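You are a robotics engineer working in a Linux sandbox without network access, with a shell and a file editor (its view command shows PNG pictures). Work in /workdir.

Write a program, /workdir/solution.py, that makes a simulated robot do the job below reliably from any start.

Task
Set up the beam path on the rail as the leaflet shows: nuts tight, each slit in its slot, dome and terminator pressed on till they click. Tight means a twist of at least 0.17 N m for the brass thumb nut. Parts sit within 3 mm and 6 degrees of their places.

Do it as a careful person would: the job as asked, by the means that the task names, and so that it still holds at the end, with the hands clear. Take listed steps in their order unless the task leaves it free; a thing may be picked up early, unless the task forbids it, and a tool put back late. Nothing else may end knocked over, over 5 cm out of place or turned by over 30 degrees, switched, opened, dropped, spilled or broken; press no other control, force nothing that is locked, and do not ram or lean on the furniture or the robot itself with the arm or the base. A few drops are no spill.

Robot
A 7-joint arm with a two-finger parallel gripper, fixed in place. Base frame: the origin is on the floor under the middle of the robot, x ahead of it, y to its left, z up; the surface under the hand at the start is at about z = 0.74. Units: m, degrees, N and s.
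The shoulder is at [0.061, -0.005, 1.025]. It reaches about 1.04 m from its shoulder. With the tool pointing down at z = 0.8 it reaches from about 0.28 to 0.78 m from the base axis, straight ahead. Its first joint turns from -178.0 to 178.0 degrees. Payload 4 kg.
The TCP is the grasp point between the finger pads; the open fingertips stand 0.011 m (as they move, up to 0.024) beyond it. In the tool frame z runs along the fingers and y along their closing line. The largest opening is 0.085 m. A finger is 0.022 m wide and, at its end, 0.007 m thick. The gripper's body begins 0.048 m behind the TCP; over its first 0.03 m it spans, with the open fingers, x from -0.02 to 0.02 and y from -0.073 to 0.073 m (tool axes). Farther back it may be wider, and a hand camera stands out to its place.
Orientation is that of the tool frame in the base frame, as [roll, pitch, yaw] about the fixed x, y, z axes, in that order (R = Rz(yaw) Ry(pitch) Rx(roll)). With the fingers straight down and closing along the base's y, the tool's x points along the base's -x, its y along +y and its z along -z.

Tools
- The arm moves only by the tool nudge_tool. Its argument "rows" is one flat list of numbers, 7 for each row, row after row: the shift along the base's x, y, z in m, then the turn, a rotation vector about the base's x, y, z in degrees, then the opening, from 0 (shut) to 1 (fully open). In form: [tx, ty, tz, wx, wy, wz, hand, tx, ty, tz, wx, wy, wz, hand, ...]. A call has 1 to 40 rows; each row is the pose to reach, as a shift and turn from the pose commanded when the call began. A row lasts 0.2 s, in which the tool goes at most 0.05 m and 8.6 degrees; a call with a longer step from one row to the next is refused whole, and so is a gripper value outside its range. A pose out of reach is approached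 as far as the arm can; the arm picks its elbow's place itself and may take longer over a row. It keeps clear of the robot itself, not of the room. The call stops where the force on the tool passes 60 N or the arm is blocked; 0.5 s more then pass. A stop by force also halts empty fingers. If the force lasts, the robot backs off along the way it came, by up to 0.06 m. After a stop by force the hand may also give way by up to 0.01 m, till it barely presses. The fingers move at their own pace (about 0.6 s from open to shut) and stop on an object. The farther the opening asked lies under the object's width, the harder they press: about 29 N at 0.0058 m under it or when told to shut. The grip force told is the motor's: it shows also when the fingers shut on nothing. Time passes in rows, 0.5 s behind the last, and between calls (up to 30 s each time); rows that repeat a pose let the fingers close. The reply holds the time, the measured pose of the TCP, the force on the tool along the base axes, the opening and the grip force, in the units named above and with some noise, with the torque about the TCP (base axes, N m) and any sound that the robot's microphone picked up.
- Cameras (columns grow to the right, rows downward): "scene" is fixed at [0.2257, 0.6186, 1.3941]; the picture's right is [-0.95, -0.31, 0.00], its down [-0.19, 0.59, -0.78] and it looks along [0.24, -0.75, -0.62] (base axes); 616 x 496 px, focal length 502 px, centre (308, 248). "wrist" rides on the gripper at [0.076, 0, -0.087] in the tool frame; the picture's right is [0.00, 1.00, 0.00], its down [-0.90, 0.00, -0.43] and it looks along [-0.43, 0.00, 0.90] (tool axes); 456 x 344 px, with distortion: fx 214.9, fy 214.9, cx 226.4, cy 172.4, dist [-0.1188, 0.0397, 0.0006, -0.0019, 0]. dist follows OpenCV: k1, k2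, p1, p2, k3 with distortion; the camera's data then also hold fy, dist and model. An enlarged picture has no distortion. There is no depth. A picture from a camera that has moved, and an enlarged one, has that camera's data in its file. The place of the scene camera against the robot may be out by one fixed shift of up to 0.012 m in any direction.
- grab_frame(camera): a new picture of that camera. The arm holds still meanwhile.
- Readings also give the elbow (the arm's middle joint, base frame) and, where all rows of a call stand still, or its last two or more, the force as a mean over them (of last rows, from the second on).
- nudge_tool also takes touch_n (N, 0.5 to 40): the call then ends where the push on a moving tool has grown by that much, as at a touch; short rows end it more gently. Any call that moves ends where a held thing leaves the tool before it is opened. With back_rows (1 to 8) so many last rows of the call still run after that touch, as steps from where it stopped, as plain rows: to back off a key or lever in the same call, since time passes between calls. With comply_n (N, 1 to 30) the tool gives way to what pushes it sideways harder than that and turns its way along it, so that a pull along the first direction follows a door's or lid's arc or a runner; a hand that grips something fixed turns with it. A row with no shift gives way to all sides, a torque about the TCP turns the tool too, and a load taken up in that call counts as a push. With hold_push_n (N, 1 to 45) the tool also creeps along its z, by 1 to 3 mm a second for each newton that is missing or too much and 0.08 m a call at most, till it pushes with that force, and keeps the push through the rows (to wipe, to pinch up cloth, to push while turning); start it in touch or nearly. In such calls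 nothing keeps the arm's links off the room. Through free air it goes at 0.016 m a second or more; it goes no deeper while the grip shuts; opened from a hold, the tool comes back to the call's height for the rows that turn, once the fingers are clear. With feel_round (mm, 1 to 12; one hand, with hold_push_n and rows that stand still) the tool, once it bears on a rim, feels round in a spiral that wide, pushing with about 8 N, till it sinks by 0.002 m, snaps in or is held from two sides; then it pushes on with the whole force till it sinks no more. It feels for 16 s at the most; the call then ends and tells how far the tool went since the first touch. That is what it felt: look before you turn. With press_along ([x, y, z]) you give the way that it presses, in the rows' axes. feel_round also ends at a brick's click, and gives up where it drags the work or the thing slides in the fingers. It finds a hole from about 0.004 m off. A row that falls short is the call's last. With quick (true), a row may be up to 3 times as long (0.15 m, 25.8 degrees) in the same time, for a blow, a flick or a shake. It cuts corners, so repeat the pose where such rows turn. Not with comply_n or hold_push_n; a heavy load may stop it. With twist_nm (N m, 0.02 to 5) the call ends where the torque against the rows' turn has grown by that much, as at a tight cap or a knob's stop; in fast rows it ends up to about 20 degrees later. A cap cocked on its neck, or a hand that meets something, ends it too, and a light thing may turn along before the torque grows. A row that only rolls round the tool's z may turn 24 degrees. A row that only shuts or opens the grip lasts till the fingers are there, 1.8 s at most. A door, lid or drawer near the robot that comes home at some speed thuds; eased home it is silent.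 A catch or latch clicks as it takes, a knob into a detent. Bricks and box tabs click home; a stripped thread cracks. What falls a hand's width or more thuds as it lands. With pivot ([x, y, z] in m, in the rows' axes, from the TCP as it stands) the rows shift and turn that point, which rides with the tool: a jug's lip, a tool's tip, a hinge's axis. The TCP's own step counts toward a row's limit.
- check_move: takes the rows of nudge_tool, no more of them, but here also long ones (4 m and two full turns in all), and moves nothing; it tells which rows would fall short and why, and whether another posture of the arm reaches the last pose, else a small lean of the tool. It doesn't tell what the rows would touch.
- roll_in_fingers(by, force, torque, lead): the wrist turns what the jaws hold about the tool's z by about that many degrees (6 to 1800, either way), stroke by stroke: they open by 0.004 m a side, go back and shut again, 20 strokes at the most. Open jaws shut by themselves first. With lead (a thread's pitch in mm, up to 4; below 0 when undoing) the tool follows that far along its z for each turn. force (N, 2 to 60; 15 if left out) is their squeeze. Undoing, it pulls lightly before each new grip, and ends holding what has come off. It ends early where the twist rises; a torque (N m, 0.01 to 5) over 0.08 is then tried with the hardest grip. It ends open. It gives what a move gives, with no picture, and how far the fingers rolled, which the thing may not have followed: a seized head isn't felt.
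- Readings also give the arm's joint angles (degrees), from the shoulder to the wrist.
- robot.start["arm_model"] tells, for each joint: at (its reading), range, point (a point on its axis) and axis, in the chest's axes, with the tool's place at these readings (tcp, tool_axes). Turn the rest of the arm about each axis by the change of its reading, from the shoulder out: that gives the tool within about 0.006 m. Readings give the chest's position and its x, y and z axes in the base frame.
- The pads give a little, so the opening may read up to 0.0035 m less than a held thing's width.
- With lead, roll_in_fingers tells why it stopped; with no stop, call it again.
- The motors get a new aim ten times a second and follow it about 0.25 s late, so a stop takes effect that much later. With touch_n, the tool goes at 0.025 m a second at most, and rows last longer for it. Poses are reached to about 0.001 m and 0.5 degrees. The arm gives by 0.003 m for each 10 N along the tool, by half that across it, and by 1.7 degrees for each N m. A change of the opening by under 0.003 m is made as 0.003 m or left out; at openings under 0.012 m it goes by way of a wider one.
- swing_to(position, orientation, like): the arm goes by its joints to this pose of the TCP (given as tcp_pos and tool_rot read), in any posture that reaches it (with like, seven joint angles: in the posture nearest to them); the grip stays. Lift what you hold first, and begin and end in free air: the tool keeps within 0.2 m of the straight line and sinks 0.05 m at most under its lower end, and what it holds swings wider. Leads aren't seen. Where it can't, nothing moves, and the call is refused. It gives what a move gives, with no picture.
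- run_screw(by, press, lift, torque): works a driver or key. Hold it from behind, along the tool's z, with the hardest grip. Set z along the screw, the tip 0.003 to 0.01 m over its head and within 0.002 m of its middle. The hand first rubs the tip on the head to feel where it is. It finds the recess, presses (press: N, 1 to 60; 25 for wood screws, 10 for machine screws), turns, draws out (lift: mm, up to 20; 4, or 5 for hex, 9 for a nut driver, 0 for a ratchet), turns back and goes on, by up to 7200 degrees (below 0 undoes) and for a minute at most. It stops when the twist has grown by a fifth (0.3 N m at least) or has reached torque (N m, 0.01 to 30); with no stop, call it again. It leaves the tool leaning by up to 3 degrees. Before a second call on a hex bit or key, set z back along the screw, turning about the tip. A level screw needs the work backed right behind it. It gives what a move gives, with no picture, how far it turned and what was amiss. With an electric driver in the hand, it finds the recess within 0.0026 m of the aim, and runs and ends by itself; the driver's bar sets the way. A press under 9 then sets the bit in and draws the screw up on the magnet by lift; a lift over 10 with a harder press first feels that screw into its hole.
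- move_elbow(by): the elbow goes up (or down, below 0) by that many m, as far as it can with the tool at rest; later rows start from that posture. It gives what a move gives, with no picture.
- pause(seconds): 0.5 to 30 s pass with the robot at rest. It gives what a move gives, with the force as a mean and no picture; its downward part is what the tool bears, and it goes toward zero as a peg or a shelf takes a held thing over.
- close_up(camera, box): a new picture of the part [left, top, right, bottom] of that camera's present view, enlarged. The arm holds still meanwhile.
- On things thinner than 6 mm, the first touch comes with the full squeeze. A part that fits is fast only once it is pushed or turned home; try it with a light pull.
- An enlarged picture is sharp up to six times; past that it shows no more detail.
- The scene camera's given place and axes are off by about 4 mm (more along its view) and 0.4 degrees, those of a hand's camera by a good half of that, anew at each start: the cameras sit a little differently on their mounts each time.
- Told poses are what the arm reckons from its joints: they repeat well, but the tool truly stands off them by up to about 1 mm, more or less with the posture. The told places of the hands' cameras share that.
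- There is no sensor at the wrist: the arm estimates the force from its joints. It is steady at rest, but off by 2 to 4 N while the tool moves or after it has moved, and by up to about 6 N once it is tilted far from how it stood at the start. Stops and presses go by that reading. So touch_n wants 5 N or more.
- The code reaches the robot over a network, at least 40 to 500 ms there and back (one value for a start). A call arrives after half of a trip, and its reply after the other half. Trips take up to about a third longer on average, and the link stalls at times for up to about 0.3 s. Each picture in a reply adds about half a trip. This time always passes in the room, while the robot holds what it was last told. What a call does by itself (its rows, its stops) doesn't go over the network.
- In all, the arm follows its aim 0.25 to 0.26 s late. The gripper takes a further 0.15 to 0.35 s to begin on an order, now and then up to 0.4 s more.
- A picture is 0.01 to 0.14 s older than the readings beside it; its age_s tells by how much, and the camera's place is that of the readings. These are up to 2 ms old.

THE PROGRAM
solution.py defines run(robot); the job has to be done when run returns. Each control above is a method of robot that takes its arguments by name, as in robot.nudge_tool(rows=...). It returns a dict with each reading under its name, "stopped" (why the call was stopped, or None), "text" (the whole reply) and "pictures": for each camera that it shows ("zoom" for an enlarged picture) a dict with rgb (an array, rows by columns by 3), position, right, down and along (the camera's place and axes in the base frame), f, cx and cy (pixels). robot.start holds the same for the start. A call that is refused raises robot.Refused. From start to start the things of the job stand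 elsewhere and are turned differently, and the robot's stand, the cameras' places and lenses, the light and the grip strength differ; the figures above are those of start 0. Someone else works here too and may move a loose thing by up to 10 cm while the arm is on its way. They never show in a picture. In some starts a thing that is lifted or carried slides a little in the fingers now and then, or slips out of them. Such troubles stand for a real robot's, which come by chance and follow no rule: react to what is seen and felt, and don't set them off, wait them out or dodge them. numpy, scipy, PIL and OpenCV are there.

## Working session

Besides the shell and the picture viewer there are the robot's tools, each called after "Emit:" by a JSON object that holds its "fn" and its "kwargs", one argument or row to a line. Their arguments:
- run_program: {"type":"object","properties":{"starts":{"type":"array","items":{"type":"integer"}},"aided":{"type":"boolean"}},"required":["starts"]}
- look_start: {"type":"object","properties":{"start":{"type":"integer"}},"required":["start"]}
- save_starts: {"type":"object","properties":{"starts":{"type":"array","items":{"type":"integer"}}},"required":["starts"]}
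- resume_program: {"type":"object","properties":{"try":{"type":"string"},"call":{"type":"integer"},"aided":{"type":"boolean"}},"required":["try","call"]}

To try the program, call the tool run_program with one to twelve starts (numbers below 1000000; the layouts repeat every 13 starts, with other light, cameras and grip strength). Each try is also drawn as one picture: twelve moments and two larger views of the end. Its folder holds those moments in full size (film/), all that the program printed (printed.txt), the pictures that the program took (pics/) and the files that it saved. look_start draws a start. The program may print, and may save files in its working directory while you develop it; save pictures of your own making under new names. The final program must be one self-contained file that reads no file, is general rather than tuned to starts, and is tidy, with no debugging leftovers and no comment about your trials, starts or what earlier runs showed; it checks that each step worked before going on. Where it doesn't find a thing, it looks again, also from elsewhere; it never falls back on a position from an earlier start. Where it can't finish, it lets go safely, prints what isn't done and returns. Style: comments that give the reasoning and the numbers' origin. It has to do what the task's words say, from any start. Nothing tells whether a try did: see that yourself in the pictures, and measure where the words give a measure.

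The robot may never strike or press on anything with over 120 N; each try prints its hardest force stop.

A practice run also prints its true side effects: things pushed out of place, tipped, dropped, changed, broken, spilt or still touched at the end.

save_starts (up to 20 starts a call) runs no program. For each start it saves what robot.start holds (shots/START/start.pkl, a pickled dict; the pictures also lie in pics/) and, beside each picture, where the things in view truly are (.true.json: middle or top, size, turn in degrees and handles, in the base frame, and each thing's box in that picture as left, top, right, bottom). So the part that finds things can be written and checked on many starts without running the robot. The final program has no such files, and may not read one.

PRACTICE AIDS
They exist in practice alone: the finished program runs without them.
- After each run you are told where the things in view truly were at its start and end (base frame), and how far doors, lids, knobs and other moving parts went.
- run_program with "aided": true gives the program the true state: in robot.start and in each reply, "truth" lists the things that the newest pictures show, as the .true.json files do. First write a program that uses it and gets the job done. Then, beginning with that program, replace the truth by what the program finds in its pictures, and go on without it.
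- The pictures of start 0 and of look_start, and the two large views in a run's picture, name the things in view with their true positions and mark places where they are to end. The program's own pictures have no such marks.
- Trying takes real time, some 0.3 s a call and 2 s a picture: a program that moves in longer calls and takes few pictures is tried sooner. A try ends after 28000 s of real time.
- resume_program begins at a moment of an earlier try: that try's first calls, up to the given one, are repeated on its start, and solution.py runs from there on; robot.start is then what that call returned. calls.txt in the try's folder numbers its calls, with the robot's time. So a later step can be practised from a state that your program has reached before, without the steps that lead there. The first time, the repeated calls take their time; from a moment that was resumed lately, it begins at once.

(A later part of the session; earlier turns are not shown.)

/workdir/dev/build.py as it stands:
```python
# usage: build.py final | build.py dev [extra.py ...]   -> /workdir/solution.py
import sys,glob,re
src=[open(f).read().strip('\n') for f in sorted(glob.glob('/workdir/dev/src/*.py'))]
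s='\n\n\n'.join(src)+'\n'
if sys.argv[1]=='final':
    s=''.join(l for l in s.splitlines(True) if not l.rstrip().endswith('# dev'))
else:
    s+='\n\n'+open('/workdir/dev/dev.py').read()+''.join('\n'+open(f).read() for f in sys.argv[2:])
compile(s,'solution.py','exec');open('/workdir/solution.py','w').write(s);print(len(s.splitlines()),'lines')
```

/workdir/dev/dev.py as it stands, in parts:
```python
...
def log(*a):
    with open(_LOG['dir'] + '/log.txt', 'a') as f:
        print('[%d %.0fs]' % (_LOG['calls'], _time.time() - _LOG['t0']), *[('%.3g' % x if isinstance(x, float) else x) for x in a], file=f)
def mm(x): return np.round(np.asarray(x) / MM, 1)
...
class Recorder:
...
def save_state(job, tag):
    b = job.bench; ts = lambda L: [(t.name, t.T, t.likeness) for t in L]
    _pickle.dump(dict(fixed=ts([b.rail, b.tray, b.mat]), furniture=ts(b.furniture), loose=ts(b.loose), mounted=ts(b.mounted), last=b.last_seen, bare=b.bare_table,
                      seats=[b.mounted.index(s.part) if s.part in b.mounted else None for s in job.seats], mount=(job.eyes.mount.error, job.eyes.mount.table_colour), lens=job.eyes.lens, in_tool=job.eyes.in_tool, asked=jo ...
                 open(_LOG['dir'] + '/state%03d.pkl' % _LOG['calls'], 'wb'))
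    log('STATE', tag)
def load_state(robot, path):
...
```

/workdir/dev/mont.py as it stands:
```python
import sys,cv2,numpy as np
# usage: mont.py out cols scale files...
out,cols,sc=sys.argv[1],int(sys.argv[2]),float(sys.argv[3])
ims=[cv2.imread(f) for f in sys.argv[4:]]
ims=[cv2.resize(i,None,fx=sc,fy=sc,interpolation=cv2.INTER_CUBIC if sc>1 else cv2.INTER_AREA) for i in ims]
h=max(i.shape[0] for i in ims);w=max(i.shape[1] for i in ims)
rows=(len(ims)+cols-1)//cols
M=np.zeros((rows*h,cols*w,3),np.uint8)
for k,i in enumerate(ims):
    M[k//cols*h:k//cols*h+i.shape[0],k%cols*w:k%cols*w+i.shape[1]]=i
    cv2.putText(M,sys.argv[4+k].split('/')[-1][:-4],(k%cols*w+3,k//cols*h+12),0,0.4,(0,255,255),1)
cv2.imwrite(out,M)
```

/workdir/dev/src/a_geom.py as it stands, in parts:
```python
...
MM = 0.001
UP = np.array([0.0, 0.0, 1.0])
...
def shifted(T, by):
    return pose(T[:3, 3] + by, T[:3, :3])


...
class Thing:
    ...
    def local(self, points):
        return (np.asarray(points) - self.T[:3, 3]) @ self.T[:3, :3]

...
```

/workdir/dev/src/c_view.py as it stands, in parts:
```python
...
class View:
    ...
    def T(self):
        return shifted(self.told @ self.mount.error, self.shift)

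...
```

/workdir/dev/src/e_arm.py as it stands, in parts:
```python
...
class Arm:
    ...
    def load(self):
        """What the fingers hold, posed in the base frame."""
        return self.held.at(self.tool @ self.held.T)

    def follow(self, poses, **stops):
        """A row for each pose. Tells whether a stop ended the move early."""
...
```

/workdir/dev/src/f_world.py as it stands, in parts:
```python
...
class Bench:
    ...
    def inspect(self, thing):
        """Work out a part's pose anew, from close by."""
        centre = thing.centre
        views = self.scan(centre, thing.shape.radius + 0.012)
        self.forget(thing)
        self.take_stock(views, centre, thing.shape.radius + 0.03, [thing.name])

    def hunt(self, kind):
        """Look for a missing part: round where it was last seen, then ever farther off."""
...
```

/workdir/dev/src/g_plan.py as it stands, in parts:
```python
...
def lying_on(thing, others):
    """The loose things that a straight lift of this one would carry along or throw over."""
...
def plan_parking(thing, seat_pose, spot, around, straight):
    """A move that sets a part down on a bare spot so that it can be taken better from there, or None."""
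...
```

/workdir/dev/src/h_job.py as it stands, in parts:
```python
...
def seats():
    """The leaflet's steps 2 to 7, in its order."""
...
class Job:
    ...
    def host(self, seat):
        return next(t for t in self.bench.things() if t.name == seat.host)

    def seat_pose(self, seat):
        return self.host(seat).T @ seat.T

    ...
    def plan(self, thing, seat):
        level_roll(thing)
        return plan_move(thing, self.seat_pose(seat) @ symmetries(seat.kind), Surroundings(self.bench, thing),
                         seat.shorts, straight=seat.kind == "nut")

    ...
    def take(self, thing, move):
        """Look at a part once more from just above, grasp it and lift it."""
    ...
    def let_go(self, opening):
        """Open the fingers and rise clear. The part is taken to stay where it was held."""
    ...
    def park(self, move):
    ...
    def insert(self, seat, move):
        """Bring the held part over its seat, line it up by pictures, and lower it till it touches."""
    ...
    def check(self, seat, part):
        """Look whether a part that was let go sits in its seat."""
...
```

```bash
cd /workdir; cat > dev/x1.py <<'EOF'
def press(job, seat, move):
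    arm = job.arm; host = job.host(seat); goal = job.seat_pose(seat)
    for k in range(14):
        arm.follow([shifted(arm.aim, -1.2 * MM * UP)])
        log('  press', mm(host.local(arm.load.T[:3, 3]) - seat.T[:3, 3]), arm.force, arm.opening, arm.stopped, [l for l in arm.text.split('\n') if 'sound' in l or 'click' in l])
        if arm.force[2] > 42 or 'click' in arm.text: break
    arm.aim = arm.tool
    arm.follow([arm.aim])
def run(robot):
    job=load_state(Recorder(robot),'/workdir/runs/010_start0/state160.pkl')
    bench, arm = job.bench, job.arm
    bench.inspect(next(t for t in bench.loose if t.name == 'blue'))
    for seat in job.seats[8:]:
        save_state(job,seat.kind)
        for attempt in range(4):
            try:
                if not any(t.name == seat.kind for t in bench.loose):
                    bench.hunt(seat.kind)
                parts = [t for t in bench.loose if t.name == seat.kind]
                t0 = _time.time()
                plans = [(move.cost, k, move) for k, thing in enumerate(parts) for move in [job.plan(thing, seat)] if move]
                log('planned', seat.kind, _time.time() - t0, [[o.name for o in lying_on(p, bench.loose)] for p in parts])
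                if plans:
                    _, k, move = min(plans)
                    job.take(parts[k], move)
                    job.insert(seat, move)
                    if seat.kind in ('dome', 'terminator'): press(job, seat, move)
                    job.check(seat, job.let_go(move.place_opening))
                    break
                move = job.plan_parking(parts[0])
                job.take(parts[0], move)
                job.park(move)
            except Trouble as e:
                log('TROUBLE', e)
                if arm.held: return
    save_state(job,'end')
EOF
python3 dev/build.py dev dev/x1.py; grep -n "roll" runs/011_start0/calls.log | cut -c1-60,480-900
```

```text
1972 lines
15:175 roll_in_fingers {'by': 1800, 'lead': 1.0, 'torque': 0; fingers rolled: 970.0 ; strokes: 6
16:176 roll_in_fingers {'by': 1800, 'lead': 1.0, 'torque': 0 1.0]] ; fingers rolled: 900.0 ; strokes: 6
17:177 roll_in_fingers {'by': 1800, 'lead': 1.0, 'torque': 0] ; fingers rolled: 296.0 ; strokes: 4 ; stopped: the twist at the wrist rose to the torque asked for
33:193 roll_in_fingers {'by': 1800, 'lead': 1.0, 'torque': 0 1.0]] ; fingers rolled: 880.0 ; strokes: 6
34:194 roll_in_fingers {'by': 1800, 'lead': 1.0, 'torque': 0]] ; fingers rolled: 890.0 ; strokes: 6
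35:195 roll_in_fingers {'by': 1800, 'lead': 1.0, 'torque': 0; fingers rolled: 410.0 ; strokes: 5 ; stopped: the twist at the wrist rose to the torque asked for
```

Emit:
{"fn": "resume_program", "kwargs": {
  "try": "010_start0",
  "call": 160
}}

```text
start 0: the program ran to its end; ended at 581 s after 120 calls; force stops 0; side effects: beam outlet2 is still touched; picture: runs/012_start0/film.png
truly, at the start (base frame, m): alignment rail middle [0.577, -0.126, 0.788], turned -94.0 degrees; silver slit holder middle [0.43, 0.26, 0.772], turned -90.0 degrees; sample stage middle [0.439, 0.157, 0.762], turned -90.0 degrees; teal slit holder middle [0.58, 0.26, 0.772], turned -90.0 degrees; strip detector middle [0.58, 0.156, 0.783], turned -90.0 degrees; brass scatter screen middle [0.523, 0.208, 0.774], turned -90.0 degrees; orange foil cassette middle [0.573, -0.379, 0.763], turned 19.0 degrees; red divergence slit middle [0.59, -0.487, 0.755], turned -125.0 degrees; yellow beam mask middle [0.502, -0.559, 0.771], turned -111.0 degrees; blue guard slit middle [0.651, -0.422, 0.763], turned -134.0 degrees; green receiving slit middle [0.549, -0.564, 0.771], turned -172.0 degrees; white beta filter middle [0.609, -0.435, 0.763], turned 134.0 degrees; purple attenuator middle [0.477, -0.49, 0.774], turned -90.0 degrees; orange foil cassette middle [0.477, -0.45, 0.774], turned -90.0 degrees; pink powder mount middle [0.441, -0.355, 0.751], turned -71.0 degrees; brass thumb nut middle [0.331, -0.424, 0.749], turned -72.0 degrees
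truly, at the end (base frame, m): alignment rail middle [0.577, -0.126, 0.788], turned -94.0 degrees; silver slit holder middle [0.587, -0.023, 0.784], turned -93.0 degrees; sample stage middle [0.589, -0.121, 0.774], turned -94.0 degrees; teal slit holder middle [0.575, -0.217, 0.784], turned -94.0 degrees; strip detector middle [0.568, -0.309, 0.795], turned -94.0 degrees; brass scatter screen middle [0.523, 0.208, 0.774], turned -90.0 degrees; orange foil cassette middle [0.604, 0.009, 0.803], turned 87.0 degrees; red divergence slit middle [0.602, -0.016, 0.803], turned -93.0 degrees; yellow beam mask middle [0.597, -0.039, 0.819], turned -93.0 degrees; blue guard slit middle [0.596, -0.061, 0.819], turned -93.0 degrees; green receiving slit middle [0.592, -0.179, 0.803], turned 86.0 degrees; white beta filter middle [0.586, -0.202, 0.818], turned 87.0 degrees; purple attenuator middle [0.588, -0.234, 0.886], turned -95.0 degrees; orange foil cassette middle [0.477, -0.45, 0.774], turned -90.0 degrees; pink powder mount middle [0.441, -0.355, 0.751], turned -71.0 degrees; brass thumb nut middle [0.331, -0.424, 0.749], turned -72.0 degrees
```

```bash
cd /workdir; grep -v "elbow\|candidates" runs/012_start0/log.txt | cut -c1-230
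```

```text
[168 21s] found blue 0.624 [ 0.65  -0.422  0.764] tilt 0
[168 21s] STATE orange
[168 21s] planned orange 0.467 [[], []]
[168 21s] take orange cost 1.09 lean in part 0 lean 1 tip [ 0.  0. 31.] 28 26 0
[170 30s] confirm orange was 0.719 now 0.703 moved [-0.1  0.6  0.1] 0.585
[172 33s]   at grasp: touched False [-0.2 -0.3 -0.3] 0.193 joints [-28.9  58.5  18.1  59.7 -16.9  63.9 -24.8] force [0.  1.2 1.4]
[173 35s]   width 16 of 16 force [0.1 1.5 1.5]
[176 46s]   held orange 0.638 first 0.638 change in tool [ 0.6  0.9 -0.6] [0.416 3.751 0.159]
[176 46s] rail support 0.69 moved [-0.6 -2.5  0.2] 0.0483
[178 49s]   held orange 0.633 first 0.633 change in tool [-1.3 -0.2 -0.4] [ 0.549 -3.192 -0.576]
[178 49s] rail support 0.705 moved [-0.3 -0.2 -0. ] 0.0393
[179 50s]   lined up [-0.4 -0.3 31.5] joints [ 3.7 41.7  4.2 80.2 -2.1 58.9 -3.6] force [ 1.6 -0.3  0.9]
[180 59s]   touched True off seat [-0.2  0.   2.7] force [ 0.6 -0.7  4. ] stopped in row 29: the force on the tool changed by as much as was asked; the commanded pose now lies on the row's line, as far along as the tool got
[183 63s] rail support 0.739 moved [ 0.1 -0.2 -0.1] 0.212
[183 63s]   check orange 0.678 off seat [-0.2  0.1  1.8] 0.381
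[183 63s] STATE red
[183 64s] planned red 0.286 [[]]
[183 64s] take red cost 7.74 lean in part 105 lean 15 tip [-0.  -2.5 41. ] 21 19 0
[185 68s] confirm red was 0.49 now 0.433 moved [ 0.2  0.4 -0. ] 0.956
[187 72s]   at grasp: touched False [0.1 0.  0.2] 0.364 joints [-40.8  62.1   7.5  55.9 -12.4  47.6  15. ] force [-0.7 -0.6  1.3]
[188 74s]   width 9 of 9 force [-0.2 -0.3  1.6]
[191 84s]   held red 0.595 first 0.595 change in tool [-1.6  0.4  0.5] [-0.008  0.346  1.192]
[193 88s]   parked at [-0.1  0.  -0.2] [0.3 1.1 4.5]
[195 90s] planned red 0.323 [[]]
[195 90s] take red cost 6.88 lean in part 45 lean 45 tip [ 0.   8.7 39.7] 21 15 0
[197 93s] confirm red was 0.43 now 0.696 moved [-0.  -0.4  0.1] 1.19
[199 97s]   at grasp: touched False [-0.5  0.2 -0.2] 0.116 joints [-4.4 60.5 12.9 78.7 19.8 76.4 34.4] force [ 0.4 -1.1  2.5]
[200 98s]   width 9 of 9 force [ 0.2 -1.3  2.5]
[203 107s]   held red 0.528 first 0.528 change in tool [-0.3  0.5 -1. ] [-0.09   0.652 -0.074]
[203 107s] rail support 0.732 moved [0.6 0.2 0.1] 0.0689
[205 110s]   held red 0.546 first 0.546 change in tool [0.4 0.4 0.1] [ 0.093  1.174 -0.31 ]
[205 110s] rail support 0.784 moved [ 0.3 -0.3 -0.1] 0.137
[206 111s]   lined up [-0.1 -0.5 32.3] joints [  2.7  29.4   4.5 132.3   0.3 -24.7  -3.7] force [-0.8  1.4  1.4]
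[207 120s]   touched True off seat [-0.2  0.9  2.2] force [-1.3  1.5  1. ] stopped in row 31: the force on the tool changed by as much as was asked; the commanded pose now lies on the row's line, as far along as the tool got
[210 126s] rail support 0.794 moved [-0.1  0.2 -0.1] 0.0738
[210 126s]   check red 0.71 off seat [-0.2  0.1  1.3] 0.224
[210 126s] STATE yellow
[210 127s] planned yellow 0.432 [[]]
[210 127s] take yellow cost 2.02 lean in part 15 lean 15 tip [-0.  -1.6 39.9] 21 19 0
[213 134s] confirm yellow was 0.544 now 0.655 moved [ 0.4  0.4 -0. ] 0.117
[215 137s]   at grasp: touched False [ 0.4  0.4 -0. ] 0.384 joints [-61.1  59.1 -13.9  57.2   5.1  52.   31.5] force [-1.8  0.3  2.4]
[216 139s]   width 9.4 of 9 force [-1.4  0.7  2.2]
[219 154s]   held yellow 0.296 first 0.275 change in tool [-10.6   0.5   4.6] [ -0.039 -19.846  -0.911]
[219 154s] rail support 0.695 moved [-0.6  0.1  0.1] 0.169
[221 161s]   held yellow 0.44 first 0.292 change in tool [ 7.   0.1 -6.8] [ 0.081  0.947 -0.566]
[221 161s] rail support 0.821 moved [ 0.4 -0.1 -0.2] 0.0692
[222 190s]   lined up [ 0.3  0.3 32.2] joints [ -3.   27.7   1.9 121.7  16.9  -3.3 -17.9] force [-0.6  1.3  1.1]
[223 197s]   touched True off seat [ 0.1 -0.8 26.9] force [0.1 0.3 0.3] stopped in row 10: the force on the tool changed by as much as was asked; the commanded pose now lies on the row's line, as far along as the tool got
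[226 204s] rail support 0.74 moved [ 0.6  0.5 -0.1] 0.152
[226 204s]   check yellow 0.0875 off seat [-0.2  0.3 -0. ] 0.428
[226 204s] STATE blue
[226 204s] planned blue 0.386 [[]]
[226 204s] take blue cost 2.07 lean in part 15 lean 15 tip [-0.  -2.6 38.1] 21 19 0
[228 209s] confirm blue was 0.624 now 0.575 moved [-0.1 -0.5 -0. ] 0.639
[230 214s]   at grasp: touched False [-0.2  0.1  0.2] 0.205 joints [-36.5  58.9  -4.4  58.2   8.4  47.9 -14.1] force [-0.1  0.4  1.6]
[231 215s]   width 9 of 9 force [-0.3 -0.1  1. ]
[234 230s]   held blue 0.374 first 0.312 change in tool [-5.1  1.1 -5.2] [  0.097 -24.752  -0.925]
[234 230s] rail support 0.7 moved [-0.6  0.2  0. ] 0.18
[236 237s]   held blue 0.433 first 0.433 change in tool [ 0.4  0.3 -0.3] [ 0.074  0.929 -0.431]
[236 237s] rail support 0.686 moved [ 0.3 -0.5  0.3] 0.114
[237 239s]   lined up [ 0.3  0.5 32.1] joints [ -2.6  29.2   7.2 126.5  20.1 -15.6 -18.7] force [0.  2.  0.7]
[238 243s]   touched True off seat [ 0.6  0.2 29.5] force [-1.1  0.5  1.8] stopped in row 8: the force on the tool changed by as much as was asked; the commanded pose now lies on the row's line, as far along as the tool got
[241 251s] rail support 0.72 moved [-0.4  0.6  0.1] 0.116
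[241 251s]   check blue 0.159 off seat [-0.5 -0.3  0.2] 0.622
[241 251s] STATE green
[241 252s] planned green 0.569 [[]]
[241 252s] take green cost 2.8 lean in part 15 lean 15 tip [ 1.2 -0.  34.9] 42 40 0
[244 259s] confirm green was 0.639 now 0.6 moved [ 0.3 -0.  -0. ] 0.716
[246 264s]   at grasp: touched False [ 0.4 -0.1 -0.6] 0.297 joints [-58.1  71.7 -15.5  29.4   2.2  72.8  60.8] force [-1.3 -0.9  1.5]
[247 267s]   width 30 of 30 force [-1.2 -1.   1.5]
[250 281s]   held green 0.458 first 0.458 change in tool [0.8 0.1 1.3] [0.699 0.926 0.216]
[250 281s] rail support 0.711 moved [ 0.5  1.1 -0.2] 0.0714
[252 284s]   held green 0.547 first 0.547 change in tool [-0.6  0.6  0.4] [ 0.392 -0.275  0.019]
[252 285s] rail support 0.753 moved [-0.4  0.5 -0.1] 0.098
[253 287s]   lined up [-0.2  0.6 32.5] joints [  1.7  43.7  21.7  79.4  -0.6  57.6 -79.5] force [-1.1 -0.9  0.8]
[254 302s]   touched True off seat [-0.3  0.4  1.5] force [-0.8 -0.6  2.1] stopped in row 32: the force on the tool changed by as much as was asked; the commanded pose now lies on the row's line, as far along as the tool got
[257 309s] rail support 0.723 moved [ 0.2  0.  -0.1] 0.117
[257 309s]   check green 0.591 off seat [0.1 0.1 0.6] 0.148
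[257 309s] STATE white
[257 310s] planned white 0.478 [[]]
[257 310s] take white cost 1.82 lean in part 0 lean 0 tip [ 0.   0.  37.5] 21 19 0
[259 319s] confirm white was 0.503 now 0.644 moved [ 0.4  0.7 -0. ] 0.37
[261 323s]   at grasp: touched False [ 0.1 -0.  -1.1] 0.255 joints [-42.   69.7 -14.2  32.8  13.5  78.3  78. ] force [-0.2  1.   1.5]
[262 325s]   width 9 of 9 force [-0.1  0.9  1.4]
[265 337s]   held white 0.182 first 0.0959 change in tool [-5.1  0.7 -2.9] [  0.022 -27.634   0.952]
[265 337s] rail support 0.615 moved [-0.2 -0.1 -0.2] 0.124
[267 346s]   held white 0.225 first 0.217 change in tool [-1.8  0.3 -5.5] [  0.604 -13.105  -1.602]
[267 346s] rail support 0.654 moved [ 0.8  2.1 -0. ] 0.177
[268 352s]   lined up [-0.5 -1.5 35. ] joints [-50.8  36.3 -29.1 119.8  -0.5  -8.8  27.8] force [-0.4  0.3  1.7]
[269 357s]   touched True off seat [-0.6 -1.6 34.6] force [-1.   0.3  1.4] stopped in row 6: the force on the tool changed by as much as was asked; the commanded pose now lies on the row's line, as far along as the tool got
[272 365s] rail support 0.359 moved [ 0.9 -0.4  0.1] 0.376
[272 365s]   check white 0.0328 off seat [ 1.6 -0.2 -0.1] 0.453
[272 365s] STATE purple
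[272 365s] planned purple 0.277 [[]]
[272 365s] take purple cost 1.22 lean in part 0 lean 0 tip [ 0.  0. 34.] 21 19 0
[274 369s] confirm purple was 0.627 now 0.595 moved [ 0.5  0.  -0. ] 0.536
[276 373s]   at grasp: touched False [ 0.5  0.2 -0.1] 0.136 joints [-55.6  59.1 -15.3  55.8  14.6  66.7  42.1] force [ 0.9 -0.5  1.7]
[277 375s]   width 9.4 of 9 force [ 0.9 -0.5  1.7]
[280 387s]   held purple 0.338 first 0.298 change in tool [-5.1  0.7 -2.9] [  0.288 -27.442  -0.738]
[280 387s] rail support 0.233 moved [ 1.3 -0.3 -0.1] 0.102
[280 387s] TROUBLE the rail is not where it was
```

View /workdir/runs/012_start0/film.png

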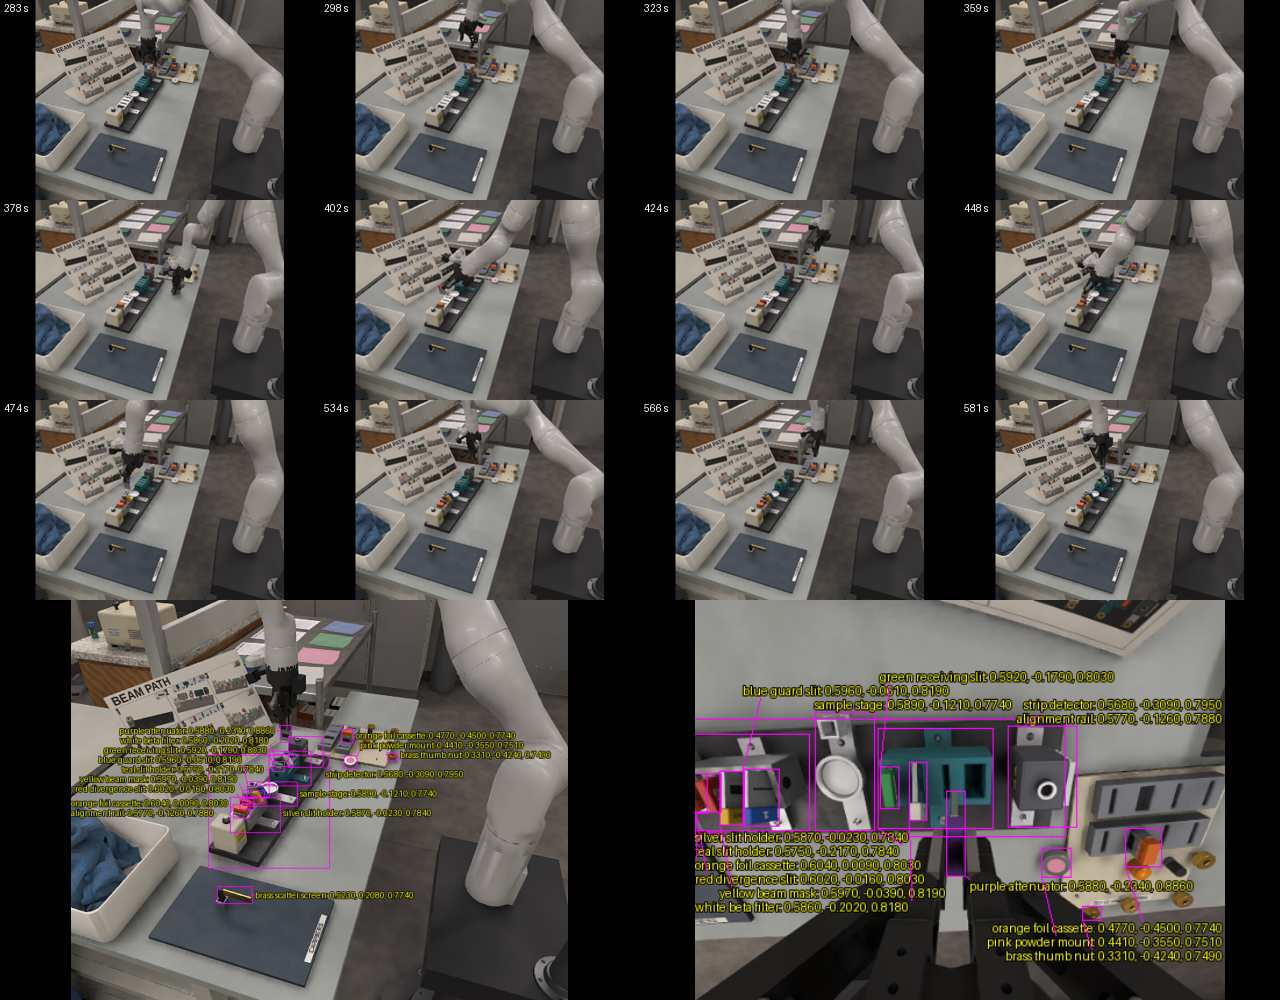

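```bash
cd /workdir/runs/012_start0; ls o*.jpg | tr '\n' ' '; python3 ../../dev/mont.py ../../pics/m.png 3 1 o219*high.jpg o221*low.jpg o226*check.jpg o265*high.jpg o280*high.jpg o205*low.jpg 2>&1 || python3 ../../dev/mont.py ../../pics/m.png 3 1 o219*high.jpg o221*low.jpg o226*check.jpg o265*high.jpg o250*high.jpg o205*low.jpg
```

```text
o168_01_found.jpg o170_02_confirm.jpg o176_03_high.jpg o178_04_low.jpg o183_05_check.jpg o185_06_confirm.jpg o197_07_confirm.jpg o203_08_high.jpg o205_09_low.jpg o210_10_check.jpg o213_11_confirm.jpg o219_12_high.jpg o221_13_low.jpg o226_14_check.jpg o228_15_confirm.jpg o234_16_high.jpg o236_17_low.jpg o241_18_check.jpg o244_19_confirm.jpg o250_20_high.jpg o252_21_low.jpg o257_22_check.jpg o259_23_confirm.jpg o265_24_high.jpg o267_25_low.jpg o272_26_check.jpg o274_27_confirm.jpg [ WARN:0@0.026] global loadsave.cpp:275 findDecoder imread_('o280*high.jpg'): can't open/read file: check file path/integrity
Traceback (most recent call last):
  File "/workdir/runs/012_start0/../../dev/mont.py", line 5, in <module>
    ims=[cv2.resize(i,None,fx=sc,fy=sc,interpolation=cv2.INTER_CUBIC if sc>1 else cv2.INTER_AREA) for i in ims]
         ~~~~~~~~~~^^^^^^^^^^^^^^^^^^^^^^^^^^^^^^^^^^^^^^^^^^^^^^^^^^^^^^^^^^^^^^^^^^^^^^^^^^^^^^
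cv2.error: OpenCV(4.12.0) /io/opencv/modules/imgproc/src/resize.cpp:4208: error: (-215:Assertion failed) !ssize.empty() in function 'resize'
```

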